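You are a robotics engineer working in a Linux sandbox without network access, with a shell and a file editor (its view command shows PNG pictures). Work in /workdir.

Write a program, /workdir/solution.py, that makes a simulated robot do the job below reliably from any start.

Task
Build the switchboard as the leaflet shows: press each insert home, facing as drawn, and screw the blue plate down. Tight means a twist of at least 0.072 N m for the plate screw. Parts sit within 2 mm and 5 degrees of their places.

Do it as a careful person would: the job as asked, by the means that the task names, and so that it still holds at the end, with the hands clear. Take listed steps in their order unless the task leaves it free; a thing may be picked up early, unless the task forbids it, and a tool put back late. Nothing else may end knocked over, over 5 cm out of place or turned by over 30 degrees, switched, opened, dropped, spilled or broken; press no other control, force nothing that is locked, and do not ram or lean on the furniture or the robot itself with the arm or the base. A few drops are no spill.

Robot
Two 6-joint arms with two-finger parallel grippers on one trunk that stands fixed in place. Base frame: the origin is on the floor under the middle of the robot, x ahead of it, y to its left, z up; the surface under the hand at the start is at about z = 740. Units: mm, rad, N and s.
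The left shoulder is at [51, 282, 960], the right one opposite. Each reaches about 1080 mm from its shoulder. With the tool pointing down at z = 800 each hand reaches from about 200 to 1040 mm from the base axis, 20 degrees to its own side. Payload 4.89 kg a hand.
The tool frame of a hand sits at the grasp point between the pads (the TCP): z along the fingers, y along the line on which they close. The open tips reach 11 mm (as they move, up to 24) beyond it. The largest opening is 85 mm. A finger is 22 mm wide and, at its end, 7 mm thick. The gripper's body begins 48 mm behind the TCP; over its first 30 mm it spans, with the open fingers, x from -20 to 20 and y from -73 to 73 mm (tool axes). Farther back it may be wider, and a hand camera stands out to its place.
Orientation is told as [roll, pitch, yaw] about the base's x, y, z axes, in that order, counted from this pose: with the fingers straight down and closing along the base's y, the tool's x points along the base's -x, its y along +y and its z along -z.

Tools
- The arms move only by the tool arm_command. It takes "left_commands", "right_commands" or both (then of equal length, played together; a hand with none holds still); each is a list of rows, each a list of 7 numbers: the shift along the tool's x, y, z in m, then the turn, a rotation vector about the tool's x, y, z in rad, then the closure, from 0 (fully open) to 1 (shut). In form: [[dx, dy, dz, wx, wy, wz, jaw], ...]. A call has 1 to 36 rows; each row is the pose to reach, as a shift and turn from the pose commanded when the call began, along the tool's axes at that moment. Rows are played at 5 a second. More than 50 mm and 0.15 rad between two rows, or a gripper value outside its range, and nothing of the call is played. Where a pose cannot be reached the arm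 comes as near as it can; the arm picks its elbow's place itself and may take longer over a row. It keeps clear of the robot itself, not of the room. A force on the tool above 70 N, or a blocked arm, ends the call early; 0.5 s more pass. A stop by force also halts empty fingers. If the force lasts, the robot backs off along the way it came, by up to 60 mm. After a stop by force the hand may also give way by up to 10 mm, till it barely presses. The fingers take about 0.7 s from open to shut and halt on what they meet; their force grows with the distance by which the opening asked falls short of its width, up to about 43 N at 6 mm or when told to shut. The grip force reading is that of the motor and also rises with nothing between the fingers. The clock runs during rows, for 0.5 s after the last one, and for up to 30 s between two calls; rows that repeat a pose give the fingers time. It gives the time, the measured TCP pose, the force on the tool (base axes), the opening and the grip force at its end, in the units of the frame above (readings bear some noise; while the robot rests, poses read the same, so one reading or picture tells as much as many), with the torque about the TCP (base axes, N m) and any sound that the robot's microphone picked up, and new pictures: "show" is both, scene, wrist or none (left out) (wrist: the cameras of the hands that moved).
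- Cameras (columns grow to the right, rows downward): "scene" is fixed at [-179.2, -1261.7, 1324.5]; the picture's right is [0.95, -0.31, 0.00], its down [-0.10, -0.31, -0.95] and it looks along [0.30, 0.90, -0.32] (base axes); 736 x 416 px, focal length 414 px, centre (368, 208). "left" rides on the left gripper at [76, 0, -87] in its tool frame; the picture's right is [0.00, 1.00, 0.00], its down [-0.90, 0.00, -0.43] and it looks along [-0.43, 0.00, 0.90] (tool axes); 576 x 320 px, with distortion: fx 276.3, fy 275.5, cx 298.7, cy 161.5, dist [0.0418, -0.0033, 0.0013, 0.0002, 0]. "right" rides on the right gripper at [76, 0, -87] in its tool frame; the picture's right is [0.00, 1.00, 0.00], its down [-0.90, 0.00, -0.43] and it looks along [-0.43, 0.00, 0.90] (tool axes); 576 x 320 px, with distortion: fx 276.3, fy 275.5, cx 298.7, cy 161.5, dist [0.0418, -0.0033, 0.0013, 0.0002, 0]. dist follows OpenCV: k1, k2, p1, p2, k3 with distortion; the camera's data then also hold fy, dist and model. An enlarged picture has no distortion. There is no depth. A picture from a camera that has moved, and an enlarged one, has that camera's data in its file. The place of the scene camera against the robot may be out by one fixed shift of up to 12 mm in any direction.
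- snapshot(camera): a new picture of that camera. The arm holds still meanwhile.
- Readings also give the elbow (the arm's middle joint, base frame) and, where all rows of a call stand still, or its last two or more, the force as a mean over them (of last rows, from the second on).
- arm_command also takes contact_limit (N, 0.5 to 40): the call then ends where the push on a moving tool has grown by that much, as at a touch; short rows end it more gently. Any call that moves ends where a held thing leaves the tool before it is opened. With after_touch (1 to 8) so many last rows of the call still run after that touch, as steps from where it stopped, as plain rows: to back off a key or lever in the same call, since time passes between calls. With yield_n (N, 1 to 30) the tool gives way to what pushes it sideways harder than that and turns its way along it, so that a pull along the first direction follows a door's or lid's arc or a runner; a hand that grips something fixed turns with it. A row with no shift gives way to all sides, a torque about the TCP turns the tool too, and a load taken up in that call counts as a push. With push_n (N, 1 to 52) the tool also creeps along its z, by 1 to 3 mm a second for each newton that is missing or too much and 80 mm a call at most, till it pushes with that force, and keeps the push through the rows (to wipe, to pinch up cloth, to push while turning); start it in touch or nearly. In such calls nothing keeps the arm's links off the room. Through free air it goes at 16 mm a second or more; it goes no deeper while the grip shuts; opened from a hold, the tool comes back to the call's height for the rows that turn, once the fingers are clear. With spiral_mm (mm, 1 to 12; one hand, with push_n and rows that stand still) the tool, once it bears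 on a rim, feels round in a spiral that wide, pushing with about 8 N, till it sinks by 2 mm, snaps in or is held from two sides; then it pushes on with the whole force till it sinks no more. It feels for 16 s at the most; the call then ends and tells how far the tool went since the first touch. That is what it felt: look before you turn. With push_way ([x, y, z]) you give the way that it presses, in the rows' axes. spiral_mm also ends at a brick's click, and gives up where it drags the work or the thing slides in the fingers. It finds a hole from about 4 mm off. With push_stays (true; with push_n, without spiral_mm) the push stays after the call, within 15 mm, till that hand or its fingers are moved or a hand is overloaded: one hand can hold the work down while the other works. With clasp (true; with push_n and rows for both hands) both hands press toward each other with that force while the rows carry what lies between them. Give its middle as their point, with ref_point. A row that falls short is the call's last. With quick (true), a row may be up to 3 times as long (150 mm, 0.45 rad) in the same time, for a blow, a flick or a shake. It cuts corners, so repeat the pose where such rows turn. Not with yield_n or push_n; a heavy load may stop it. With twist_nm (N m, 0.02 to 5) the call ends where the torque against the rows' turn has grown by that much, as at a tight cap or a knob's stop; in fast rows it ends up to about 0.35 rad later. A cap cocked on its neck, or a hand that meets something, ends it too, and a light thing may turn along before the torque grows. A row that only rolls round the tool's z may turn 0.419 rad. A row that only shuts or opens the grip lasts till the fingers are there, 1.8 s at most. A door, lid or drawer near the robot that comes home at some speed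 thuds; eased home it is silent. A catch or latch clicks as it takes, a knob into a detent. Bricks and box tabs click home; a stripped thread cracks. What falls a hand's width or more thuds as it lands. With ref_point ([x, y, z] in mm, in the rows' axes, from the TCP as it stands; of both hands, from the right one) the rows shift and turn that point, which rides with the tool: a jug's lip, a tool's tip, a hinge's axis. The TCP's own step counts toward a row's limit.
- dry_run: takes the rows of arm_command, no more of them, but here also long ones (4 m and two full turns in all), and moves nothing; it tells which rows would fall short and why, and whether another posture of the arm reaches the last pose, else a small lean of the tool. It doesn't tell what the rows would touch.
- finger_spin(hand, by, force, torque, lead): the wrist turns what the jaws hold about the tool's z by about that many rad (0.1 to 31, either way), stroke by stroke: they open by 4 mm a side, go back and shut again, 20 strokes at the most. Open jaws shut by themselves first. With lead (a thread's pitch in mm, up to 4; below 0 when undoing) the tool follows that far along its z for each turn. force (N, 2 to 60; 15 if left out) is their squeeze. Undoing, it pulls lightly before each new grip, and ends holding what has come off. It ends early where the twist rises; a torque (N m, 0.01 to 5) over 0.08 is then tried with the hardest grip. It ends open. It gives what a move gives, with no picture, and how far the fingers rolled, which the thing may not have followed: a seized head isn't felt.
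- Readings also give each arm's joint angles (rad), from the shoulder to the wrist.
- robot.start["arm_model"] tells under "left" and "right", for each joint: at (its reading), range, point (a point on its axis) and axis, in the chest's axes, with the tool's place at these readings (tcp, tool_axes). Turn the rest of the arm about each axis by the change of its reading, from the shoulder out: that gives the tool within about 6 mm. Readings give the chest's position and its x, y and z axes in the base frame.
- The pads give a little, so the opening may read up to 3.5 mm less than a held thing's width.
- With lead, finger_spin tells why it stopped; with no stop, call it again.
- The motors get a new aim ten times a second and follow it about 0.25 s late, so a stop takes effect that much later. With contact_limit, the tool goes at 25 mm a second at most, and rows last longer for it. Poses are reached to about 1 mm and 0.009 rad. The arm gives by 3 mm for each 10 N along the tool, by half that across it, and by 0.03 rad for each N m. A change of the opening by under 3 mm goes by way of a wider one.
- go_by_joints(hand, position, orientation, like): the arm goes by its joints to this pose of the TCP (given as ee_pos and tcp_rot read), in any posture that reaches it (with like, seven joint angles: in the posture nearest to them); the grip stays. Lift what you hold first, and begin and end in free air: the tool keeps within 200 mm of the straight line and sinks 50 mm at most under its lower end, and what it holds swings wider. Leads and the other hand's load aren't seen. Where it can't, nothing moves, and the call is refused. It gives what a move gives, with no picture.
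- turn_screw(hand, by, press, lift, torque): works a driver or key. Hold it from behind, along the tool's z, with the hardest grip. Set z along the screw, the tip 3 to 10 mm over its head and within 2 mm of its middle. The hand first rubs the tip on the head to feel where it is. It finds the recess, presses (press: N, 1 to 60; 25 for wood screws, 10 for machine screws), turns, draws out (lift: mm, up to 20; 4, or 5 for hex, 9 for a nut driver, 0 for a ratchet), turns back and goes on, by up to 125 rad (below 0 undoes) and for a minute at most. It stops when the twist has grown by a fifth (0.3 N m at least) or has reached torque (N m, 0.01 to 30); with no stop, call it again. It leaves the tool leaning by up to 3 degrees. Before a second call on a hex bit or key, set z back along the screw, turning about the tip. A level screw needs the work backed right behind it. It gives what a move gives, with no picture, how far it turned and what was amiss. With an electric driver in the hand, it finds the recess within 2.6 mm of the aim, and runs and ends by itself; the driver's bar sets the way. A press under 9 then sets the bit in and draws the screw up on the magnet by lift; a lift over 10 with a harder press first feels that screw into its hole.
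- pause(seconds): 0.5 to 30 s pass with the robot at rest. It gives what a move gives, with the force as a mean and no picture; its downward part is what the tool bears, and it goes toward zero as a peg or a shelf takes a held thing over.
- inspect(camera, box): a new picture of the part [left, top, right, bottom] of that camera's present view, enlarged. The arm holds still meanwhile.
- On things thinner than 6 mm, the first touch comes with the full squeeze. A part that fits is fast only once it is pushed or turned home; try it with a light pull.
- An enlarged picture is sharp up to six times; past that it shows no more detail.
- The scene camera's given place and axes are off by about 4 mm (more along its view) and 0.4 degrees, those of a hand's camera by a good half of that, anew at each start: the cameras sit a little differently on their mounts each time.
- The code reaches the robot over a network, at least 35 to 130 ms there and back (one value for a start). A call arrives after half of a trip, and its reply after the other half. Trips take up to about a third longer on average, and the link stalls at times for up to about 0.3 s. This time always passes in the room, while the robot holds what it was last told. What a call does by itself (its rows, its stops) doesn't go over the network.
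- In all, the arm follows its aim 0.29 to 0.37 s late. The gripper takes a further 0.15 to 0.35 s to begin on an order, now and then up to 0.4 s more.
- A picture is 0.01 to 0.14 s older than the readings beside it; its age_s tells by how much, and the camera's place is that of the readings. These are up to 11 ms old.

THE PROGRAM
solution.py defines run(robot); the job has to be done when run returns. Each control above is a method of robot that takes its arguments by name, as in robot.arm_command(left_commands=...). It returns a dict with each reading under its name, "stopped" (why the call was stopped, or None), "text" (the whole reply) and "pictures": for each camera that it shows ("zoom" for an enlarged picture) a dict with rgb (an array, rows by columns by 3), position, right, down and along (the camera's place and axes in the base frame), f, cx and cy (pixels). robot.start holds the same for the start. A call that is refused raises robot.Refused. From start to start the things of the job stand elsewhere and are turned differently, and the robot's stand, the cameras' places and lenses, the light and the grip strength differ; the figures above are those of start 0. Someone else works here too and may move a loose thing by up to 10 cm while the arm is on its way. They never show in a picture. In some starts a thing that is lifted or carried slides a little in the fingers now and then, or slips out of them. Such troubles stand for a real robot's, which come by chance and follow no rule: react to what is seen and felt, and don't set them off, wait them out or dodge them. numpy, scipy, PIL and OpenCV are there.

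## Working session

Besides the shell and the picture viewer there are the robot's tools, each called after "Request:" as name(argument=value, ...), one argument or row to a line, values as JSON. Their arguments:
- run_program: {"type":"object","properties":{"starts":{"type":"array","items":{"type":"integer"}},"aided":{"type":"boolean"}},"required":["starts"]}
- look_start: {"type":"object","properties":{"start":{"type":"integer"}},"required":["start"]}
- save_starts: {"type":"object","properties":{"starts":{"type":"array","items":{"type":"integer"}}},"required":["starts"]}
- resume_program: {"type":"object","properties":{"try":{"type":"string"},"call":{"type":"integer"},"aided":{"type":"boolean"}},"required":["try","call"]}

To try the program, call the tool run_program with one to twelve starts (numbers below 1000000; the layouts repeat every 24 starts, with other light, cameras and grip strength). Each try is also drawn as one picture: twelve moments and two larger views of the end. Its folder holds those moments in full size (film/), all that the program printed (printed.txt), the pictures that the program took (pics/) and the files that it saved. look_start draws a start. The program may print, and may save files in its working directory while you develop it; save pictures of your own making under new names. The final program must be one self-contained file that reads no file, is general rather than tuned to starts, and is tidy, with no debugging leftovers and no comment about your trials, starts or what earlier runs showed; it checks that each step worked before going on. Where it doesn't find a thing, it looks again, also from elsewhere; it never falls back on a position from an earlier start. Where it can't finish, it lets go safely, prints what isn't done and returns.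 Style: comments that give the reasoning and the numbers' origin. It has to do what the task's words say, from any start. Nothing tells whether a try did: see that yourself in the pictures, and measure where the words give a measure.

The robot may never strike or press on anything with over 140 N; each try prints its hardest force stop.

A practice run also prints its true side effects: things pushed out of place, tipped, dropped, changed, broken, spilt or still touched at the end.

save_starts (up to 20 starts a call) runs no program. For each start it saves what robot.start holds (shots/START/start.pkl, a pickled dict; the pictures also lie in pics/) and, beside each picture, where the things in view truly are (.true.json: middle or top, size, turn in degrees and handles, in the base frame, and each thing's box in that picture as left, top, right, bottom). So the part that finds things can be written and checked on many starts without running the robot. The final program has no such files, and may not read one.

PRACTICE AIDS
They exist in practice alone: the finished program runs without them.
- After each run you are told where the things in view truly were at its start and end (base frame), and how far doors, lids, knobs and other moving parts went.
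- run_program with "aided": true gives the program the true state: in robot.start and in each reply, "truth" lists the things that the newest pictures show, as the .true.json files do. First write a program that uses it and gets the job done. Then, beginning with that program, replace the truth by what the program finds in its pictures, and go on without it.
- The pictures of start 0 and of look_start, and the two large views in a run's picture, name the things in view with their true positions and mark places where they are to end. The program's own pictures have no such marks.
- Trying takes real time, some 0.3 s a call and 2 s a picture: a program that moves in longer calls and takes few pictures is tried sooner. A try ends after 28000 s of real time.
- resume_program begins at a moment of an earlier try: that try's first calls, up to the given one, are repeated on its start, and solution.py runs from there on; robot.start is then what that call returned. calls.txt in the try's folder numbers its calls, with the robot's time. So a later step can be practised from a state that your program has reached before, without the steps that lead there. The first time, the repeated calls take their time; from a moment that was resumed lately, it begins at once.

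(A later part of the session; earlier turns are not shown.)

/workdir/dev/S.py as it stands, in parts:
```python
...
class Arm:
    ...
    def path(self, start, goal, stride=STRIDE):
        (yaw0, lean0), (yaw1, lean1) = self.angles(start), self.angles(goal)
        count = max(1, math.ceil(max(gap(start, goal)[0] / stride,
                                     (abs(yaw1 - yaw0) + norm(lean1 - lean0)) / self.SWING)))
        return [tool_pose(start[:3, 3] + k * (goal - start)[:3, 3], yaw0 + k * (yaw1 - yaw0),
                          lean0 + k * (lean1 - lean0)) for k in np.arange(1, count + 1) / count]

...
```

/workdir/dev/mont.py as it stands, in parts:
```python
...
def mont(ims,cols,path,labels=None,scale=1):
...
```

```bash
cd /workdir && cat src/30_vision.py src/40_arm.py
```

```text
# ----------------------------------------------------------------------------------- vision

class View:
    """A picture without distortion, the camera's pose, and what the hand hides in it."""

    def __init__(self, picture, tool=None, opening=85.0):
        self.rgb = picture["rgb"].astype(np.float32)
        self.height, self.width = self.rgb.shape[:2]
        self.f, self.centre = picture["f"], np.array([picture["cx"], picture["cy"]])
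        self.stated = camera_pose(picture)
        self.camera = self.stated               # replaced once the camera's mount is known
        self.tool = tool
        self.blinds = [] if tool is None else [(finger_shape(opening), tool)]

    def pixels(self, points):
        local = (points - self.camera[:3, 3]) @ self.camera[:3, :3]
        return self.centre + self.f * local[..., :2] / np.maximum(local[..., 2:], 1.0)

    def rays(self, pixels):
        local = np.c_[(pixels - self.centre) / self.f, np.ones(len(pixels))]
        return local @ self.camera[:3, :3].T / np.linalg.norm(local, axis=1)[:, None]

    def inside(self, pixels, margin=2):
        size = np.array([self.width, self.height])
        return ((pixels > margin) & (pixels < size - 1 - margin)).all(-1)

    def colours(self, pixels):
        grid = pixels.astype(np.float32)
        return cv2.remap(self.rgb, grid[..., 0], grid[..., 1], cv2.INTER_LINEAR,
                         borderMode=cv2.BORDER_REPLICATE)

    def scale(self, point):
        """Pixels to the mm at that point."""
        return self.f / max((point - self.camera[:3, 3]) @ self.camera[:3, 2], 1.0)


def camera_pose(picture):
    axes = np.array([picture["right"], picture["down"], picture["along"]], float).T
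    pose = shift(*picture["position"])
    pose[:3, :3] = Rotation.from_matrix(axes).as_matrix()
    return pose


def render(scene, eye, rays):
    """Depth and colour along rays through a scene, which is a list of (shape, pose)."""
    depth, colour = np.full(len(rays), np.inf), np.tile(BENCH, (len(rays), 1))
    for shape, pose in scene:
        far, shade = shape.cast(carry(inverse(pose), eye), rays @ pose[:3, :3], pose[2, :3])
        nearer = far < depth
        depth[nearer], colour[nearer] = far[nearer], shade[nearer]
    return depth, colour


class Edges:
    """The edges of a thing that a view should show, and the picture's slope across each.

    The step of colour that the model gives for an edge picks that edge out from shadows and
    from its neighbours, which step another way.
    """

    STEP = 0.5                                  # px between samples across an edge

    def __init__(self, view, shape, pose, reach, others=()):
        eye = view.camera[:3, 3]
        points, tangents = shape.outline(carry(inverse(pose), eye))
        shown = view.inside(view.pixels(carry(pose, points)))
        points, tangents = points[shown], tangents[shown]
        world = carry(pose, points)
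        at = view.pixels(world)
        along = view.pixels(carry(pose, points + 0.1 * tangents)) - at
        along /= np.linalg.norm(along, axis=1)[:, None] + 1e-9
        across = along[:, ::-1] * [-1, 1]
        # Rays right beside the edge tell whether it shows; rays 1.5 px off, whether it stands
        # clear of other edges.
        probes = np.vstack([at + k * across for k in (-0.05, 0.05, -1.5, 1.5)])
        depth, colour = render([(shape, pose), *others, *view.blinds], eye, view.rays(probes))
        depth, colour = depth.reshape(4, -1), colour.reshape(4, -1, 3)
        step, wider = colour[1] - colour[0], colour[3] - colour[2]
        strength = np.linalg.norm(step, axis=1)
        keep = ((depth[:2].min(0) > np.linalg.norm(world - eye, axis=1) - 0.7) & (strength > 0.3)
                & (np.linalg.norm(step - wider, axis=1) < 0.5 * strength))
        # Turn each normal toward the brighter side, so that one number takes up the blur's bias.
        bright = np.where(step[keep].sum(1) > 0, 1.0, -1.0)[:, None]
        self.view, self.points, self.at = view, points[keep], at[keep]
        self.across, self.strength = across[keep] * bright, strength[keep]
        self.reach = max(2.0, reach * view.scale(pose[:3, 3]))
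        self.offsets = np.arange(-round(self.reach) - 3, round(self.reach) + 3.1, self.STEP)
        self.slope = np.zeros((len(self.at), len(self.offsets)))
        if len(self.at):
            line = self.at[:, None] + self.offsets[:, None] * self.across[:, None]
            seen = sum(view.colours(line + k * along[keep, None]) for k in (-1, 0, 1)) / 3
            profile = (seen * (step[keep] * bright / strength[keep, None])[:, None]).sum(2)
            self.slope = gaussian_filter1d(profile, 1.8, axis=1, order=1) / self.STEP

    def match(self):
        """Picks for each edge the steepest slope near where it should be."""
        slope, offsets = self.slope, self.offsets[1:-1]
        middle = slope[:, 1:-1]
        peak = (middle >= slope[:, :-2]) & (middle > slope[:, 2:]) & (abs(offsets) <= self.reach)
        worth = np.where(peak, middle * np.exp(-(offsets / self.reach) ** 2), 0)
        best, index = worth.argmax(1) + 1, np.arange(len(slope))
        a, b, c = (slope[index, best + k] for k in (-1, 0, 1))
        offset = self.offsets[best] + self.STEP * (a - c) / (2 * np.minimum(a - 2 * b + c, -1e-6))
        self.found = self.at + np.clip(offset, -99, 99)[:, None] * self.across
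        # Grain gives slopes up to about 3 grey levels a pixel; from 15 on an edge is plain.
        self.weight = np.where(worth.max(1) > 0, np.clip((b - 3) / 12, 0, 1), 0)
        return self

    def misses(self, pose):
        return ((self.view.pixels(carry(pose, self.points)) - self.found) * self.across).sum(1)


def nudged(pose, change, axes, pivot):
    """The pose shifted along and turned about the given axes, through the point pivot."""
    return (shift(*(pivot + axes @ change[:3])) @ turn(*(axes @ change[3:6]))
            @ shift(*-pivot) @ pose)


def sweep(views, shape, pose, reach, swing, others=()):
    """Tries a grid of shifts and turns on the bench; gives the pose with the most edges met."""
    edges = [Edges(view, shape, pose, 1.5 * reach + swing * shape.size.max() / 2, others)
             for view in views]
    steps = np.linspace(-reach, reach, 21)
    turns = np.linspace(-swing, swing, 9) if swing else [0.0]
    grid = np.array(list(itertools.product(steps, steps, turns)))
    votes = np.zeros(len(grid))
    for edge in edges:
        if len(edge.at):
            moves = []
            for change in np.eye(6)[[0, 1, 5]] * 0.01:
                moved = carry(nudged(pose, change, np.eye(3), pose[:3, 3]), edge.points)
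                moves.append(((edge.view.pixels(moved) - edge.at) * edge.across).sum(1) / 0.01)
            blur = max(1.0, reach / 20 * edge.view.scale(pose[:3, 3]) / edge.STEP)
            worth = gaussian_filter1d(np.clip(edge.slope, -10, 15), blur, axis=1)
            column = np.rint((grid @ np.array(moves) - edge.offsets[0]) / edge.STEP).astype(int)
            votes += worth[np.arange(len(worth)), column.clip(0, worth.shape[1] - 1)].sum(1)
    x, y, yaw = grid[votes.argmax()]
    return nudged(pose, np.array([x, y, 0, 0, 0, yaw]), np.eye(3), pose[:3, 3])


FLAT = (30, 30, 0.01, 1e-4, 1e-4, 1.0)          # how freely a thing that lies on the bench is fitted


def fit(views, shape, pose, freedom=FLAT, reaches=(2.5, 1.2, 0.6), others=(), axes=np.eye(3)):
    """Lays a shape's edges on those in the views.  Gives its pose and the share of edges met.

    freedom is how far it is expected to be off, along and about the axes.
    """
    start, pivot = pose, carry(pose, [0, 0, shape.size[2]])
    freedom = np.append(freedom, 0.3)           # last: the blur's bias in px
    change, met = np.zeros(7), 0.0
    for reach in reaches:
        edges = [Edges(view, shape, pose, reach, others).match() for view in views]
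        weight = np.concatenate([edge.weight for edge in edges])
        if weight.sum() < 6:
            return pose, 0.0

        def misses(change):
            moved = nudged(start, change * freedom, axes, pivot)
            return np.concatenate([edge.misses(moved) for edge in edges]) - change[6] * freedom[6]

        slack = max(0.5, edges[0].reach / 5)
        for _ in range(4):                      # Gauss-Newton, with Cauchy weights against strays
            miss = misses(change)
            slopes = np.array([misses(change + 1e-3 * e) - miss for e in np.eye(7)]).T / 1e-3
            weighted = slopes.T * weight / (1 + (miss / slack) ** 2)
            change -= np.linalg.solve(weighted @ slopes + np.eye(7), weighted @ miss + change)
        pose = nudged(start, change * freedom, axes, pivot)
        close = max(1.0, 0.4 * views[0].scale(pivot))
        met = float(np.mean((abs(misses(change)) < close) & (weight > 0.1)))
    return pose, met


# -------------------------------------------------------------------------------------- arms

class Trouble(Exception):
    """A step did not work out; the text says what was seen or felt."""


def tool_pose(point, yaw, lean=(0.0, 0.0), beyond=0.0):
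    """The tool's pose with the spot `beyond` mm past its TCP on point.

    lean is the way that the fingers point off straight down; its length is the angle.
    """
    return (shift(*point) @ turn(lean[1], -lean[0], 0) @ turn(z=yaw) @ DOWN @ shift(z=-beyond))


def lean_of(pose):
    level = pose[:2, 2]
    return level * math.atan2(norm(level), -pose[2, 2]) / max(norm(level), 1e-9)


def heading(angle):
    return np.array([math.cos(angle), math.sin(angle)])


class Arm:
    """One arm with its gripper and camera."""

    STRIDE, SWING = 45.0, 0.14                  # of a row; the robot takes 50 mm and 0.15 rad

    def __init__(self, robot, side):
        self.robot, self.side = robot, side
        self.sign = 1 if side == "left" else -1
        model = robot.start["arm_model"][side]
        point, axis = np.array(model["point"]), np.array(model["axis"])
        self.foot = point[0] + robot.start["chest position"]
        # Lengths from the robot's own model: upper arm and forearm, the wrist's sideways
        # offset, its short link, and the way from its middle to the TCP.
        links = [point[3] - point[1], point[4] - point[3]]
        self.span = sum(norm(link - axis[1] * (link @ axis[1])) for link in links)
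        self.offset = (point[6] - point[0]) @ axis[1]
        self.link = abs((point[6] - point[4]) @ axis[5])
        self.hand = abs((model["tcp"] - point[5]) @ axis[6])
        self.roll_limit = model["range"][6][1]
        self.jaw = 0.0
        self.read(robot.start)
        picture = robot.start["pictures"][side]
        self.lens = picture["f"], np.array([picture["cx"], picture["cy"]])
        self.frame = np.array(picture["rgb"].shape[1::-1])
        self.mount = inverse(self.pose) @ camera_pose(picture)      # the camera's stated place
        self.fix = np.eye(4)                    # from there to its true place, see calibrate

    def read(self, reply):
        self.reply = reply
        self.pose = shift(*reply[self.side + "_ee_pos"])
        self.pose[:3, :3] = (Rotation.from_euler("xyz", reply[self.side + "_tcp_rot"]).as_matrix()
                             @ DOWN[:3, :3])
        self.opening = reply[self.side + "_gripper_width"]
        self.force = np.array(reply[self.side + "_ft_force"])
        self.torque = np.array(reply[self.side + "_ft_torque"])
        return reply

    # ---- reach

    def posture(self, pose):
        """For a pose of the tool: the length the arm has to spare, its bearing, its wrist's roll."""
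        wrist = carry(pose, [0, 0, -self.hand]) - self.foot
        sideways = np.clip(self.offset / max(norm(wrist[:2]), 1.0), -1, 1)
        bearing = math.atan2(wrist[1], wrist[0]) - math.asin(sideways)
        link = np.cross(pose[:3, 2], [-math.sin(bearing), math.cos(bearing), 0])
        link /= max(norm(link), 1e-9)
        end = wrist - self.link * link
        spare = self.span - math.hypot(end[:2] @ heading(bearing), end[2])
        return spare, bearing, math.atan2(-link @ pose[:3, 1], -link @ pose[:3, 0])

    def reaches(self, pose, spare=6.0):
        """With under 6 mm to spare the elbow is within 0.25 rad of straight."""
        left, _, roll = self.posture(pose)
        return left > spare and abs(roll) < self.roll_limit - 0.04

    def angles(self, pose):
        """Yaw and lean of a pose; the yaw is counted the way that the wrist can go."""
        lean = lean_of(pose)
        yaw = yaw_of(turn(-lean[1], lean[0], 0) @ pose)
        _, bearing, roll = self.posture(pose)
        return bearing + roll + wrap(yaw - bearing - roll), lean

    # ---- moves

    def play(self, poses, **options):
        """Plays poses as rows.  They count from where the tool is, so misses do not add up."""
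        back = inverse(self.pose)
        rows = [[*map(float, (back @ pose)[:3, 3] / 1000), *map(float, rotation_of(back @ pose)),
                 self.jaw] for pose in poses]
        return self.read(self.robot.arm_command(**{self.side + "_commands": rows}, **options))

    def path(self, start, goal, stride=STRIDE):
        (yaw0, lean0), (yaw1, lean1) = self.angles(start), self.angles(goal)
        count = max(1, math.ceil(max(gap(start, goal)[0] / stride,
                                     (abs(yaw1 - yaw0) + norm(lean1 - lean0)) / self.SWING)))
        return [tool_pose(start[:3, 3] + k * (goal - start)[:3, 3], yaw0 + k * (yaw1 - yaw0),
                          lean0 + k * (lean1 - lean0)) for k in np.arange(1, count + 1) / count]

    def move(self, *goals, stride=STRIDE, rest=1):
        """Goes through the goals in straight lines, then rests for some rows."""
        poses = [pose for a, b in zip((self.pose, *goals), goals)
                 for pose in self.path(a, b, stride)] + [goals[-1]] * rest
        while poses:
            # A call turns by less than half a turn, where a rotation vector would flip over.
            count = 1
            while count < min(36, len(poses)) and gap(self.pose, poses[count])[1] < 2.6:
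                count += 1
            if gap(self.pose, poses[0])[0] > 49 or gap(self.pose, poses[0])[1] > 0.149:
                poses = self.path(self.pose, poses[0]) + poses[1:]
                continue
            stopped = self.play(poses[:count])["stopped"]
            if stopped or gap(self.pose, poses[count - 1])[0] > 15:
                raise Trouble(f"the {self.side} arm stopped short ({stopped})")
            poses = poses[count:]

    def settle(self, goal, within=0.25):
        """A move misses by up to 1 mm; small further moves take that out."""
        for _ in range(4):
            distance, angle = gap(self.pose, goal)
            if distance < within and angle < within / 60:
                break
            self.move(goal, stride=10.0)

    def set_opening(self, opening):
        """Takes effect with the next move.  The opening is 85 mm times (1 - closure)."""
        self.jaw = float(np.clip(1 - opening / 85, 0, 1))

    def grip(self, opening):
        self.set_opening(opening)
        return self.play([self.pose] * 3)

    def feel(self, way, force, step=1.0):
        """Moves by `way` in short rows till the push has grown by force.  Tells if it has."""
        poses = self.path(self.pose, shift(*way) @ self.pose, max(step, norm(way) / 35.5))
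        return self.play(poses, contact_limit=force)["stopped"] is not None

    # ---- camera

    def aim(self, point, bearing, slant, distance, above=0.15):
        """The tool's pose that has the camera see point from that distance, along a line with
        that bearing and slant from straight down, `above` rad over the picture's middle, where
        the fingers are not in the way."""
        own_slant = math.acos(self.mount[2, 2])
        line = np.append(math.sin(slant) * heading(bearing), -math.cos(slant))
        pose = tool_pose(point - distance * line, bearing,
                         (slant + above - own_slant) * heading(bearing))
        return pose @ shift(*-self.mount[:3, 3])

    def look(self, points=None, margin=6.0):
        """An enlarged picture that holds the points, or the whole view; it has no distortion."""
        box = [0, 0, *self.frame]
        if points is not None:
            local = carry(inverse(self.pose @ self.mount @ self.fix), points)
            pixels = self.lens[1] + self.lens[0] * local[:, :2] / np.maximum(local[:, 2:], 20)
            edge = margin * self.lens[0] / local[:, 2].mean()
            low = np.clip(pixels.min(0) - edge, 0, self.frame - 20)
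            high = np.clip(pixels.max(0) + edge, low + 20, self.frame)
            box = [*low, *high]
        reply = self.robot.inspect(camera=self.side, box=[int(value) for value in box])
        picture = reply["pictures"]["zoom"]
        view = View(picture, camera_pose(picture) @ inverse(self.mount), self.opening)
        view.camera = view.stated @ self.fix
        return view


def corners(shape, pose):
    half = shape.size / 2
    return carry(pose, list(itertools.product((-half[0], half[0]), (-half[1], half[1]),
                                              (0, shape.size[2]))))


def calibrate(arm, views, shape, pose):
    """Finds the true place of the camera on its hand from views of one thing from all round.

    Gives the thing's pose and the share of edges met.
    """
    # The task gives the mount's error as about 2.5 mm and 0.004 rad, more along the view.
    freedom = np.array([20, 20, 3, 1e-4, 1e-4, 0.2, 4, 4, 8, 0.005, 0.005, 0.005, 0.3])
    change = np.zeros(len(freedom))
    guesses = [sweep([view], shape, pose, 12, 0.05) for view in views]

    def unpack(change):
        change = change * freedom
        arm.fix = shift(*change[6:9]) @ turn(*change[9:12])
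        for view in views:
            view.camera = view.stated @ arm.fix
        return nudged(pose, change, np.eye(3), pose[:3, 3])

    def misses(change):
        moved = unpack(change)
        return np.append(np.concatenate([edge.weight * (edge.misses(moved) - change[12] * 0.3)
                                         for edge in edges]), 0.5 * change)

    for reach in 4.0, 2.0, 1.0:
        edges = [Edges(view, shape, guess, reach).match() for view, guess in zip(views, guesses)]
        result = least_squares(misses, change, loss="soft_l1", f_scale=0.3, max_nfev=25)
        change = result.x
        guesses = [unpack(change)] * len(views)
    weight = np.concatenate([edge.weight for edge in edges])
    return guesses[0], float(np.mean((abs(result.fun[:len(weight)]) < 1) & (weight > 0.1)))
```

```bash
cd /workdir && cat dev/dbg.py dev/x1.py dev/x2.py dev/mont.py
```

```text
# ---- dev helpers
import pickle, time
np.set_printoptions(suppress=True, precision=2, linewidth=200)
def draw(view, shape, pose, others=(), s=2, reach=1.0, im=None):
    if im is None: im = cv2.resize(view.rgb.astype(np.uint8), None, fx=s, fy=s, interpolation=cv2.INTER_CUBIC)
    e = Edges(view, shape, pose, reach, others).match()
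    for a, b, w in zip(e.at, e.found, e.weight):
        if w > 0.1: cv2.circle(im, tuple(np.round((b + 0.5) * s - 0.5).astype(int)), 1, (255, 0, 0), -1)
        cv2.circle(im, tuple(np.round((a + 0.5) * s - 0.5).astype(int)), 1, (0, 255, 0), -1)
    return im
NAMES = {'wooden switchboard base': BASE, 'blue face plate': PLATE, 'three pin socket': SOCKET, 'iron regulator': REGULATOR, 'fuse base': FUSE_BASE, 'red main switch': MAIN_SWITCH, 'cream switch': SWITCH, 'green pilot lamp': LAMP, 'black charging outlet': OUTLET, 'white fuse bridge': BRIDGE, 'plate screw': SCREW}
def true_things(T): return [(NAMES[t['name']], on_table(*t['centre'][:2], math.radians(t['yaw']))) for t in T if t['name'] in NAMES]
def P6(T): return np.r_[T[:3, 3], np.degrees(rotation_of(T))].round(2)
def load_view(d, opening=None):
    v = View.__new__(View); v.rgb = d['rgb'].astype(np.float32); v.height, v.width = v.rgb.shape[:2]
    v.f, v.centre, v.stated, v.camera, v.tool = d['f'], d['centre'], d['stated'], d['camera'], d['tool']
    w = d.get('opening', 85) if opening is None else opening
    v.blinds = [(finger_shape(w), v.tool)] if v.tool is not None else []
    return v

LOG=[]
def keep(name,view,**k):
    LOG.append((name,dict(rgb=view.rgb.astype(np.uint8),f=view.f,centre=view.centre,stated=view.stated,camera=view.camera,tool=view.tool,**k)))
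    pickle.dump(LOG,open('log.pkl','wb'))
def brief(a,tag):
    extra=[l for l in a.reply['text'].split('\n') if not l.startswith(('left_','right_','chest','t:','right joints','left joints'))]
    print(tag,a.pose[:3,3],'F',a.force,'T',a.torque,'w',a.opening,a.reply[a.side+'_finger_force'],extra)
def cal(a,base):
    views=[];c=carry(base,[0,0,RIM]); b0=a.posture(tool_pose(c,0))[1]
    for az,sl,d in ((0,0.1,260),(0,0.55,240),(1.5,0.35,300),(2.7,0.3,250),(-1.5,0.35,300)):
        p=a.aim(c,b0+az,sl,d)
        if a.reaches(p): a.move(p,rest=3); views.append(a.look(corners(BASE,base),15))
    base,m=calibrate(a,views,BASE,base); print('cal',a.side,P6(a.fix),P6(base),m,len(views)); return base
def pick(a,sh,p,yaw,depth,width=WIDE):
    top=carry(p,[0,0,sh.size[2] if sh in(BRIDGE,SCREW) else CAP])
    a.set_opening(85)
    a.move(shift(z=max(0,860-a.pose[2,3]))@a.pose,tool_pose(top+[0,0,70],yaw),rest=3)
    v=a.look(corners(sh,p),10); keep('pre',v,shape=sh.name)
    p=sweep([v],sh,p,5,0.1); p,m=fit([v],sh,p,(30,30,1,1e-4,1e-4,1)); print('part',sh.name,P6(p),m)
    top=carry(p,[0,0,sh.size[2] if sh in(BRIDGE,SCREW) else CAP])
    if sh is not SCREW: yaw=yaw+wrap(2*(yaw_of(p)-yaw))/2
    g=tool_pose(top-[0,0,depth],yaw,beyond=tip_depth(width))
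    a.set_opening(width+10); a.move(shift(z=15)@g); a.move(g,stride=8); a.settle(g); brief(a,'at part'); print(gap(a.pose,g))
    a.grip(0); brief(a,'gripped')
    held=inverse(a.pose)@p; print('held',P6(held@DOWN))
    v=a.look(corners(sh,p),4); q,m=fit([v],sh,p,(3,3,0.3,1e-4,1e-4,0.3),(1.5,0.8,0.4)); keep('grip',v,shape=sh.name,pose=q)
    held=inverse(v.tool)@q; print('held seen',P6(held@DOWN),m)
    a.move(shift(z=80)@a.pose,rest=3); brief(a,'lifted')
    v=a.look(corners(sh,a.pose@held),4); q,m=fit([v],sh,v.tool@held,(3,3,3,0.1,0.1,0.1),(1.5,0.8,0.4)); keep('lift',v,shape=sh.name,pose=q)
    print('held lifted',P6(inverse(v.tool)@q@DOWN),m)
    return held
def run(robot):
    T=true_things(robot.start['truth'])
    L,R=Arm(robot,'left'),Arm(robot,'right')
    print(L.span,L.offset,L.link,L.hand,L.posture(L.pose),R.posture(R.pose))
    R.move(tool_pose([450,-560,1050],0))
    base=cal(L,T[0][1]); a=L
    for (sh,p),(_,seat),off in ((T[2],INSERTS[0],(0,0)),(T[7],INSERTS[5],(0.8,0)),(T[6],INSERTS[4],(0,1.2)),(T[10],INSERTS[6],(-1.6,0))):
        yaw=wrap(2*yaw_of(p))/2
        held=pick(a,sh,p,yaw,8.5)
        goal=base@seat@shift(*off)@inverse(held)
        a.move(shift(z=80)@goal,rest=3); v=a.look(); b,m=fit([v],BASE,base,(30,30,1,1e-4,1e-4,1),others=[(sh,v.tool@held)]); keep('over',v); print('base',P6(b),m)
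        goal=b@seat@shift(*off)@inverse(held)
        a.move(shift(z=16)@goal,stride=20); a.settle(shift(z=16)@goal); keep('hover',a.look())
        for i in range(22):
            a.play([shift(z=-1)@a.pose]*2); brief(a,'down %s'%(a.pose[:3,3]-goal[:3,3]))
            if a.force[2]>30: break
        keep('in',a.look())
        a.move(shift(z=a.force[2]*0.3)@a.pose); brief(a,'eased')
        a.grip(WIDE+6); brief(a,'open'); a.move(shift(z=80)@a.pose,rest=3)
        v=a.look(corners(sh,b@seat),10); q,m=fit([v],sh,b@seat,(3,3,3,1e-3,1e-3,0.1),others=[(BASE,b)]); print('seated',P6(inverse(b@seat)@q),m); keep('done',v)
import numpy as np, cv2
def mont(ims,cols,path,labels=None,scale=1):
    ims=[i if i.ndim==3 else np.dstack([i]*3) for i in ims]
    if scale!=1: ims=[cv2.resize(np.ascontiguousarray(i),None,fx=scale,fy=scale,interpolation=cv2.INTER_AREA if scale<1 else cv2.INTER_CUBIC) for i in ims]
    h=max(i.shape[0] for i in ims); w=max(i.shape[1] for i in ims)
    W=np.zeros((h*((len(ims)+cols-1)//cols),w*cols,3),np.uint8)
    for k,im in enumerate(ims):
        W[k//cols*h:k//cols*h+im.shape[0],k%cols*w:k%cols*w+im.shape[1]]=np.clip(im,0,255)
        if labels: cv2.putText(W,str(labels[k]),(k%cols*w+3,k//cols*h+14),0,0.45,(255,0,255),1)
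    cv2.imwrite(path,W[...,::-1])
```

View /workdir/start0/pics/000_scene.png

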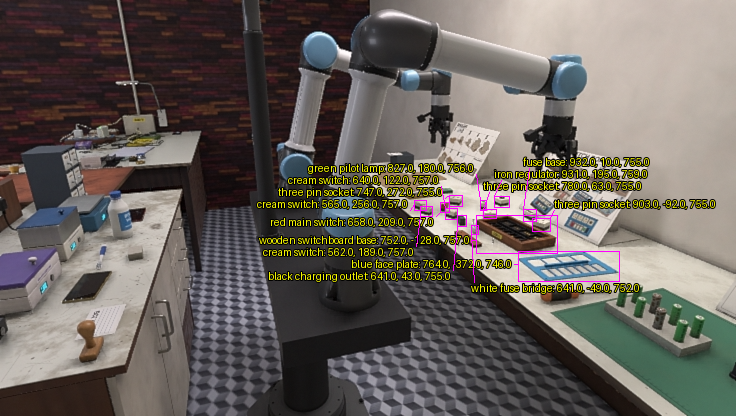

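```bash
cd /workdir && ls runs/007_start1 runs/007_start1/* | head -60; ls v; python3 -c "
import json
T=json.load(open('shots/1/pics/000_scene.true.json')) if __import__('os').path.exists('shots/1/pics/000_scene.true.json') else None
import glob; print(glob.glob('shots/1/*')+glob.glob('shots/1/pics/*'))
"
```

```text
runs/007_start1/calls.txt
runs/007_start1/film.png
runs/007_start1/log.pkl
runs/007_start1/printed.txt
runs/007_start1/solution.py

runs/007_start1:
calls.txt
film
film.png
log.pkl
pics
printed.txt
solution.py

runs/007_start1/film:
00_0s.png
01_20s.png
02_41s.png
03_57s.png
04_73s.png
05_91s.png
06_105s.png
07_125s.png
08_147s.png
09_174s.png
10_209s.png
11_238s.png

runs/007_start1/pics:
000_left.json
000_left.png
000_right.json
000_right.png
000_scene.json
000_scene.png
004_zoom.json
004_zoom.png
006_zoom.json
006_zoom.png
009_zoom.json
009_zoom.png
011_zoom.json
011_zoom.png
015_zoom.json
015_zoom.png
018_zoom.json
018_zoom.png
027_zoom.json
027_zoom.png
030_zoom.json
030_zoom.png
032_zoom.json
032_zoom.png
039_zoom.json
039_zoom.png
067_zoom.json
067_zoom.png
072_zoom.json
072_zoom.png
a.png
b.png
c.png
d.png
starts0.png
starts1.png
starts2.png
starts3.png
starts4.png
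starts5.png
['shots/1/start.pkl', 'shots/1/pics', 'shots/1/pics/000_scene.png', 'shots/1/pics/000_left.json', 'shots/1/pics/000_left.png', 'shots/1/pics/000_scene.json', 'shots/1/pics/000_scene.true.json', 'shots/1/pics/000_right.true.json', 'shots/1/pics/000_right.png', 'shots/1/pics/000_left.true.json', 'shots/1/pics/000_right.json']
```

View /workdir/runs/007_start1/film.png

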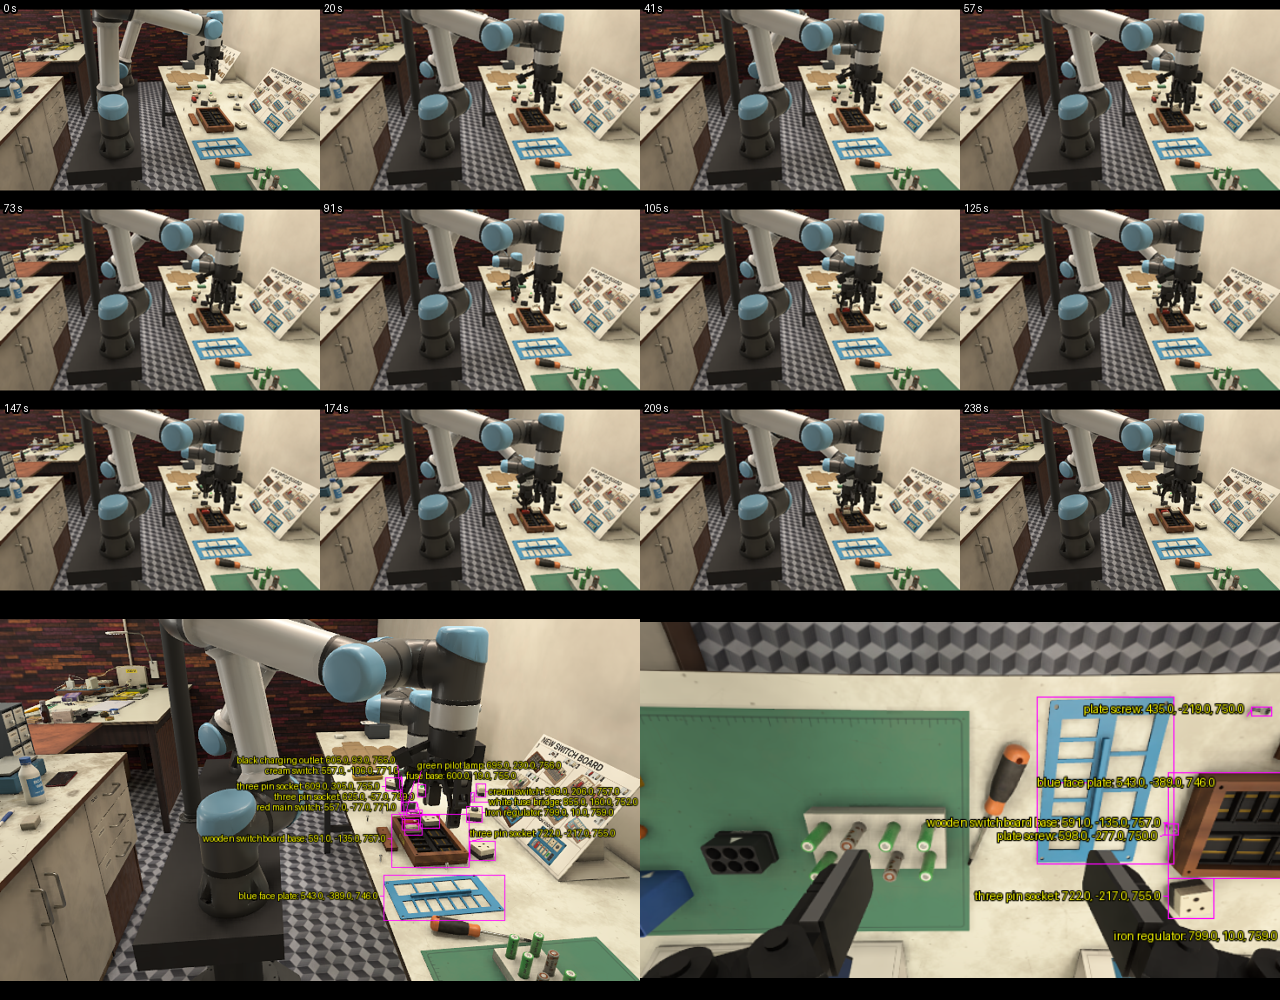

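```bash
cd /workdir && python3 -c "
import json,pickle
for n in ('scene','left','right'):
    T=json.load(open('shots/1/pics/000_%s.true.json'%n)); print(n,type(T)); 
    L=T if isinstance(T,list) else T.get('things',T)
    for t in L: print('  ',t)
" | cut -c1-220 | head -60; tail -30 runs/007_start1/calls.txt | cut -c1-150
```

```text
scene <class 'dict'>
   {'name': 'wooden switchboard base', 'centre': [592.0, -133.0, 757.0], 'size': [244.0, 148.0, 34.0], 'yaw': -91.0, 'tilt': 0, 'foot_top_z': [740.0, 774.0], 'box': [450, 224, 539, 284]}
   {'name': 'blue face plate', 'centre': [543.0, -389.0, 746.0], 'size': [244.0, 148.0, 12.0], 'yaw': 1.0, 'tilt': 0, 'foot_top_z': [740.0, 752.0], 'box': [441, 294, 580, 346]}
   {'name': 'three pin socket', 'centre': [682.0, 158.0, 755.0], 'size': [45.0, 45.0, 30.0], 'yaw': -177.0, 'tilt': 0, 'foot_top_z': [740.0, 770.0], 'box': [478, 198, 498, 214]}
   {'name': 'three pin socket', 'centre': [609.0, 305.0, 755.0], 'size': [45.0, 45.0, 30.0], 'yaw': -45.0, 'tilt': 0, 'foot_top_z': [740.0, 770.0], 'box': [443, 182, 462, 196]}
   {'name': 'three pin socket', 'centre': [722.0, -217.0, 755.0], 'size': [45.0, 45.0, 30.0], 'yaw': 103.0, 'tilt': 0, 'foot_top_z': [740.0, 770.0], 'box': [540, 255, 569, 277]}
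   {'name': 'iron regulator', 'centre': [799.0, 10.0, 759.0], 'size': [45.0, 45.0, 39.0], 'yaw': -22.0, 'tilt': 0, 'foot_top_z': [740.0, 779.0], 'box': [536, 215, 554, 233]}
   {'name': 'fuse base', 'centre': [664.0, 26.0, 755.0], 'size': [22.0, 45.0, 30.0], 'yaw': -78.0, 'tilt': 0, 'foot_top_z': [740.0, 770.0], 'box': [488, 217, 506, 226]}
   {'name': 'red main switch', 'centre': [550.0, 158.0, 757.0], 'size': [22.0, 45.0, 34.0], 'yaw': 6.0, 'tilt': 0, 'foot_top_z': [740.0, 774.0], 'box': [440, 200, 452, 215]}
   {'name': 'cream switch', 'centre': [909.0, 206.0, 757.0], 'size': [22.0, 45.0, 34.0], 'yaw': -12.0, 'tilt': 0, 'foot_top_z': [740.0, 774.0], 'box': [547, 189, 558, 204]}
   {'name': 'cream switch', 'centre': [841.0, 208.0, 757.0], 'size': [22.0, 45.0, 34.0], 'yaw': 100.0, 'tilt': 0, 'foot_top_z': [740.0, 774.0], 'box': [523, 191, 540, 204]}
   {'name': 'cream switch', 'centre': [575.0, 221.0, 757.0], 'size': [22.0, 45.0, 34.0], 'yaw': -94.0, 'tilt': 0, 'foot_top_z': [740.0, 774.0], 'box': [441, 193, 457, 205]}
   {'name': 'green pilot lamp', 'centre': [695.0, 230.0, 756.0], 'size': [22.0, 45.0, 32.0], 'yaw': 152.0, 'tilt': 0, 'foot_top_z': [740.0, 772.0], 'box': [480, 190, 490, 199]}
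   {'name': 'black charging outlet', 'centre': [605.0, 93.0, 755.0], 'size': [22.0, 45.0, 30.0], 'yaw': -114.0, 'tilt': 0, 'foot_top_z': [740.0, 770.0], 'box': [461, 209, 479, 223]}
   {'name': 'white fuse bridge', 'centre': [855.0, 160.0, 752.0], 'size': [14.0, 32.0, 24.0], 'yaw': 150.0, 'tilt': 0, 'foot_top_z': [740.0, 764.0], 'box': [539, 199, 545, 210]}
   {'name': 'plate screw', 'centre': [598.0, -277.0, 750.0], 'size': [9.0, 9.0, 20.0], 'yaw': -112.0, 'tilt': 0, 'foot_top_z': [740.0, 760.0]}
   {'name': 'plate screw', 'centre': [512.0, 82.0, 750.0], 'size': [9.0, 9.0, 20.0], 'yaw': -143.0, 'tilt': 0, 'foot_top_z': [740.0, 760.0]}
left <class 'dict'>
   {'name': 'wooden switchboard base', 'centre': [592.0, -133.0, 757.0], 'size': [244.0, 148.0, 34.0], 'yaw': -91.0, 'tilt': 0, 'foot_top_z': [740.0, 774.0], 'box': [-4, -6, 113, 80]}
   {'name': 'blue face plate', 'centre': [543.0, -389.0, 746.0], 'size': [244.0, 148.0, 12.0], 'yaw': 1.0, 'tilt': 0, 'foot_top_z': [740.0, 752.0]}
   {'name': 'three pin socket', 'centre': [682.0, 158.0, 755.0], 'size': [45.0, 45.0, 30.0], 'yaw': -177.0, 'tilt': 0, 'foot_top_z': [740.0, 770.0], 'box': [222, 70, 266, 111]}
   {'name': 'three pin socket', 'centre': [609.0, 305.0, 755.0], 'size': [45.0, 45.0, 30.0], 'yaw': -45.0, 'tilt': 0, 'foot_top_z': [740.0, 770.0], 'box': [337, -1, 398, 56]}
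   {'name': 'three pin socket', 'centre': [722.0, -217.0, 755.0], 'size': [45.0, 45.0, 30.0], 'yaw': 103.0, 'tilt': 0, 'foot_top_z': [740.0, 770.0]}
   {'name': 'iron regulator', 'centre': [799.0, 10.0, 759.0], 'size': [45.0, 45.0, 39.0], 'yaw': -22.0, 'tilt': 0, 'foot_top_z': [740.0, 779.0], 'box': [126, 149, 173, 194]}
   {'name': 'fuse base', 'centre': [664.0, 26.0, 755.0], 'size': [22.0, 45.0, 30.0], 'yaw': -78.0, 'tilt': 0, 'foot_top_z': [740.0, 770.0], 'box': [112, 52, 159, 97]}
   {'name': 'red main switch', 'centre': [550.0, 158.0, 757.0], 'size': [22.0, 45.0, 34.0], 'yaw': 6.0, 'tilt': 0, 'foot_top_z': [740.0, 774.0]}
   {'name': 'cream switch', 'centre': [909.0, 206.0, 757.0], 'size': [22.0, 45.0, 34.0], 'yaw': -12.0, 'tilt': 0, 'foot_top_z': [740.0, 774.0], 'box': [271, 218, 301, 245]}
   {'name': 'cream switch', 'centre': [841.0, 208.0, 757.0], 'size': [22.0, 45.0, 34.0], 'yaw': 100.0, 'tilt': 0, 'foot_top_z': [740.0, 774.0], 'box': [276, 177, 296, 214]}
   {'name': 'cream switch', 'centre': [575.0, 221.0, 757.0], 'size': [22.0, 45.0, 34.0], 'yaw': -94.0, 'tilt': 0, 'foot_top_z': [740.0, 774.0], 'box': [282, 0, 304, 16]}
   {'name': 'green pilot lamp', 'centre': [695.0, 230.0, 756.0], 'size': [22.0, 45.0, 32.0], 'yaw': 152.0, 'tilt': 0, 'foot_top_z': [740.0, 772.0], 'box': [282, 82, 321, 118]}
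   {'name': 'black charging outlet', 'centre': [605.0, 93.0, 755.0], 'size': [22.0, 45.0, 30.0], 'yaw': -114.0, 'tilt': 0, 'foot_top_z': [740.0, 770.0], 'box': [163, -1, 202, 46]}
   {'name': 'white fuse bridge', 'centre': [855.0, 160.0, 752.0], 'size': [14.0, 32.0, 24.0], 'yaw': 150.0, 'tilt': 0, 'foot_top_z': [740.0, 764.0], 'box': [245, 191, 268, 214]}
   {'name': 'plate screw', 'centre': [598.0, -277.0, 750.0], 'size': [9.0, 9.0, 20.0], 'yaw': -112.0, 'tilt': 0, 'foot_top_z': [740.0, 760.0]}
   {'name': 'plate screw', 'centre': [512.0, 82.0, 750.0], 'size': [9.0, 9.0, 20.0], 'yaw': -143.0, 'tilt': 0, 'foot_top_z': [740.0, 760.0]}
right <class 'dict'>
   {'name': 'wooden switchboard base', 'centre': [592.0, -133.0, 757.0], 'size': [244.0, 148.0, 34.0], 'yaw': -91.0, 'tilt': 0, 'foot_top_z': [740.0, 774.0], 'box': [250, 84, 444, 192]}
   {'name': 'blue face plate', 'centre': [543.0, -389.0, 746.0], 'size': [244.0, 148.0, 12.0], 'yaw': 1.0, 'tilt': 0, 'foot_top_z': [740.0, 752.0], 'box': [67, -4, 223, 181]}
   {'name': 'three pin socket', 'centre': [682.0, 158.0, 755.0], 'size': [45.0, 45.0, 30.0], 'yaw': -177.0, 'tilt': 0, 'foot_top_z': [740.0, 770.0], 'box': [500, 176, 555, 212]}
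   {'name': 'three pin socket', 'centre': [609.0, 305.0, 755.0], 'size': [45.0, 45.0, 30.0], 'yaw': -45.0, 'tilt': 0, 'foot_top_z': [740.0, 770.0]}
   {'name': 'three pin socket', 'centre': [722.0, -217.0, 755.0], 'size': [45.0, 45.0, 30.0], 'yaw': 103.0, 'tilt': 0, 'foot_top_z': [740.0, 770.0], 'box': [266, 194, 300, 232]}
   {'name': 'iron regulator', 'centre': [799.0, 10.0, 759.0], 'size': [45.0, 45.0, 39.0], 'yaw': -22.0, 'tilt': 0, 'foot_top_z': [740.0, 779.0], 'box': [394, 243, 407, 264]}
   {'name': 'fuse base', 'centre': [664.0, 26.0, 755.0], 'size': [22.0, 45.0, 30.0], 'yaw': -78.0, 'tilt': 0, 'foot_top_z': [740.0, 770.0], 'box': [429, 165, 454, 201]}
   {'name': 'red main switch', 'centre': [550.0, 158.0, 757.0], 'size': [22.0, 45.0, 34.0], 'yaw': 6.0, 'tilt': 0, 'foot_top_z': [740.0, 774.0], 'box': [533, 97, 593, 122]}
   {'name': 'cream switch', 'centre': [909.0, 206.0, 757.0], 'size': [22.0, 45.0, 34.0], 'yaw': -12.0, 'tilt': 0, 'foot_top_z': [740.0, 774.0], 'box': [513, 288, 524, 296]}
   {'name': 'cream switch', 'centre': [841.0, 208.0, 757.0], 'size': [22.0, 45.0, 34.0], 'yaw': 100.0, 'tilt': 0, 'foot_top_z': [740.0, 774.0], 'box': [509, 254, 540, 288]}
   {'name': 'cream switch', 'centre': [575.0, 221.0, 757.0], 'size': [22.0, 45.0, 34.0], 'yaw': -94.0, 'tilt': 0, 'foot_top_z': [740.0, 774.0], 'box': [576, 108, 599, 146]}
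   {'name': 'green pilot lamp', 'centre': [695.0, 230.0, 756.0], 'size': [22.0, 45.0, 32.0], 'yaw': 152.0, 'tilt': 0, 'foot_top_z': [740.0, 772.0], 'box': [550, 186, 597, 218]}
   {'name': 'black charging outlet', 'centre': [605.0, 93.0, 755.0], 'size': [22.0, 45.0, 30.0], 'yaw': -114.0, 'tilt': 0, 'foot_top_z': [740.0, 770.0], 'box': [475, 128, 522, 167]}
   {'name': 'white fuse bridge', 'centre': [855.0, 160.0, 752.0], 'size': [14.0, 32.0, 24.0], 'yaw': 150.0, 'tilt': 0, 'foot_top_z': [740.0, 764.0], 'box': [481, 264, 506, 281]}
   {'name': 'plate screw', 'centre': [598.0, -277.0, 750.0], 'size': [9.0, 9.0, 20.0], 'yaw': -112.0, 'tilt': 0, 'foot_top_z': [740.0, 760.0], 'box': [237, 138, 243, 147]}
   {'name': 'plate screw', 'centre': [512.0, 82.0, 750.0], 'size': [9.0, 9.0, 20.0], 'yaw': -143.0, 'tilt': 0, 'foot_top_z': [740.0, 760.0], 'box': [502, 77, 517, 85]}
170 207.9 s arm_command
171 209.0 s arm_command
172 209.0 s inspect
173 210.1 s arm_command
174 211.2 s arm_command
175 212.3 s arm_command
176 213.3 s arm_command
177 214.4 s arm_command
178 215.5 s arm_command
179 216.5 s arm_command
180 217.6 s arm_command
181 218.7 s arm_command
182 219.7 s arm_command
183 220.8 s arm_command
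184 221.9 s arm_command
185 223.0 s arm_command
186 224.0 s arm_command
187 225.1 s arm_command
188 226.2 s arm_command
189 227.2 s arm_command
190 228.3 s arm_command
191 229.4 s arm_command
192 230.4 s arm_command
193 231.5 s arm_command
194 232.6 s arm_command
195 232.6 s inspect
196 233.7 s arm_command
197 235.8 s arm_command
198 237.5 s arm_command
199 237.5 s inspect
```

```bash
cd /workdir && ls runs/004_start1 runs/004_start1/pics runs/005_start1 | head -70; python3 -c "
import pickle
L=pickle.load(open('runs/005_start1/log.pkl','rb')); print(type(L),len(L)); print([ (l[0] if isinstance(l,tuple) else None) for l in L])"
```

```text
runs/004_start1:
calls.txt
film
film.png
log.pkl
pics
printed.txt
solution.py

runs/004_start1/pics:
000_left.json
000_left.png
000_right.json
000_right.png
000_scene.json
000_scene.png
001_right.json
001_right.png
003_zoom.json
003_zoom.png
004_zoom.json
004_zoom.png
005_zoom.json
005_zoom.png
006_zoom.json
006_zoom.png
007_zoom.json
007_zoom.png
008_zoom.json
008_zoom.png
009_zoom.json
009_zoom.png
010_right.json
010_right.png
012_zoom.json
012_zoom.png
013_zoom.json
013_zoom.png

runs/005_start1:
calls.txt
film
film.png
log.pkl
pics
printed.txt
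solution.py
<class 'list'> 54
['leaf', 'leafz', 'leafz', 'leafz', 'leafz', 'leafz', 'leafz', 'leafz', 'leafz', 'leafz', 'leafz', 'leafz', 'leafz', 'base', 'basez', 'basez', 'base', 'basez', 'basez', 'base', 'basez', 'basez', 'plate', 'plate', 'plate', 'screw', 'screw', 'screw', 'driver', 'driver', 'three pin socket', 'three pin socket', 'three pin socket', 'three pin socket', 'three pin socket', 'three pin socket', 'iron regulator', 'iron regulator', 'fuse base', 'fuse base', 'red main switch', 'red main switch', 'cream switch', 'cream switch', 'cream switch', 'cream switch', 'cream switch', 'cream switch', 'green pilot lamp', 'green pilot lamp', 'black charging outlet', 'black charging outlet', 'white fuse bridge', 'white fuse bridge']
```

```bash
cd /workdir && python3 -c "
import pickle,sys
sys.path.insert(0,'dev')
from mont import mont
L=pickle.load(open('runs/005_start1/log.pkl','rb'))
print(type(L[0][1]), L[0][1].keys() if hasattr(L[0][1],'keys') else None)
g=lambda l:(l[1]['rgb'] if 'rgb' in l[1] else l[1]['pictures'])
mont([g(l) for l in L[:13]][1:13],3,'v/a.png',scale=0.9)
mont([g(l) for l in L[22:30]+L[36:44]+L[48:]],5,'v/b.png',scale=0.55)
"
```

```text
<class 'dict'> dict_keys(['stopped', 'text', 't', 'left_ee_pos', 'left_tcp_rot', 'left_ft_force', 'left_ft_torque', 'left_gripper_width', 'left_finger_force', 'left_joint angles', 'left_elbow', 'right_ee_pos', 'right_tcp_rot', 'right_ft_force', 'right_ft_torque', 'right_gripper_width', 'right_finger_force', 'right_joint angles', 'right_elbow', "right joints allow a turn about the tool's z of", 'chest position', 'chest axes', 'truth', 'pictures'])Traceback (most recent call last):
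  File "<string>", line 8, in <module>
    mont([g(l) for l in L[:13]][1:13],3,'v/a.png',scale=0.9)
    ~~~~^^^^^^^^^^^^^^^^^^^^^^^^^^^^^^^^^^^^^^^^^^^^^^^^^^^^
  File "/workdir/dev/mont.py", line 3, in mont
    ims=[i if i.ndim==3 else np.dstack([i]*3) for i in ims]
              ^^^^^^
AttributeError: 'dict' object has no attribute 'ndim'
```

View /workdir/v/a.png

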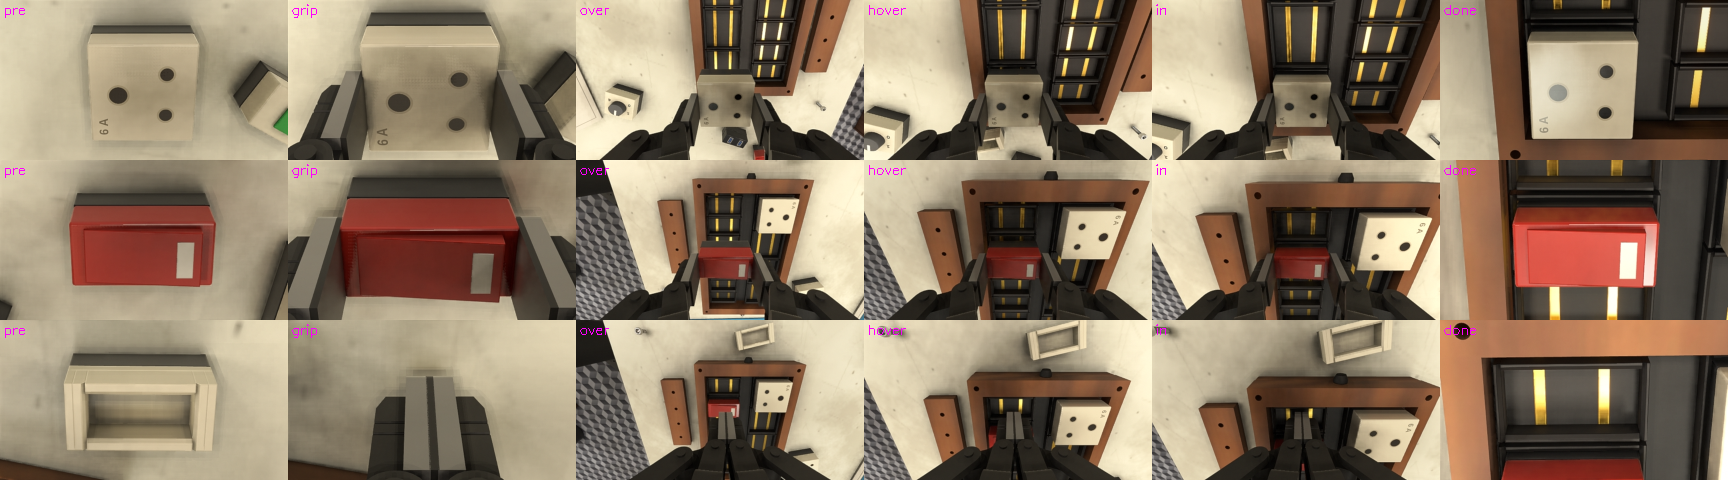

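View /workdir/v/b.png

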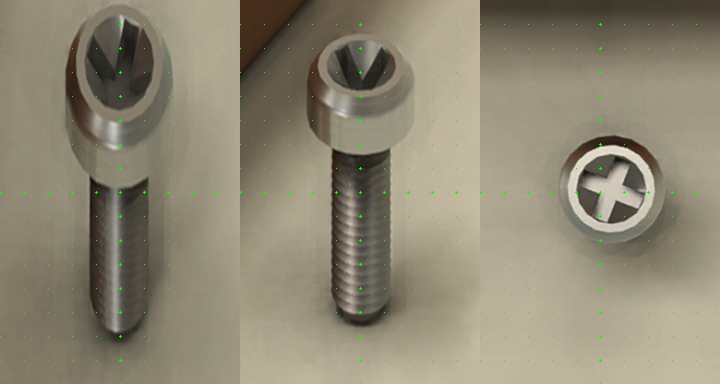

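```bash
cd /workdir && python3 -c "
import pickle,sys
sys.path.insert(0,'dev')
from mont import mont
L=pickle.load(open('runs/005_start1/log.pkl','rb'))
g=lambda l:list(l[1]['pictures'].values())[0]['rgb']
mont([g(l) for l in L[1:13]],3,'v/a.png',scale=0.9)
mont([g(l) for l in L[22:30]+L[36:44]+L[48:]],5,'v/b.png',scale=0.55)
"
```

```text
(no output)
```

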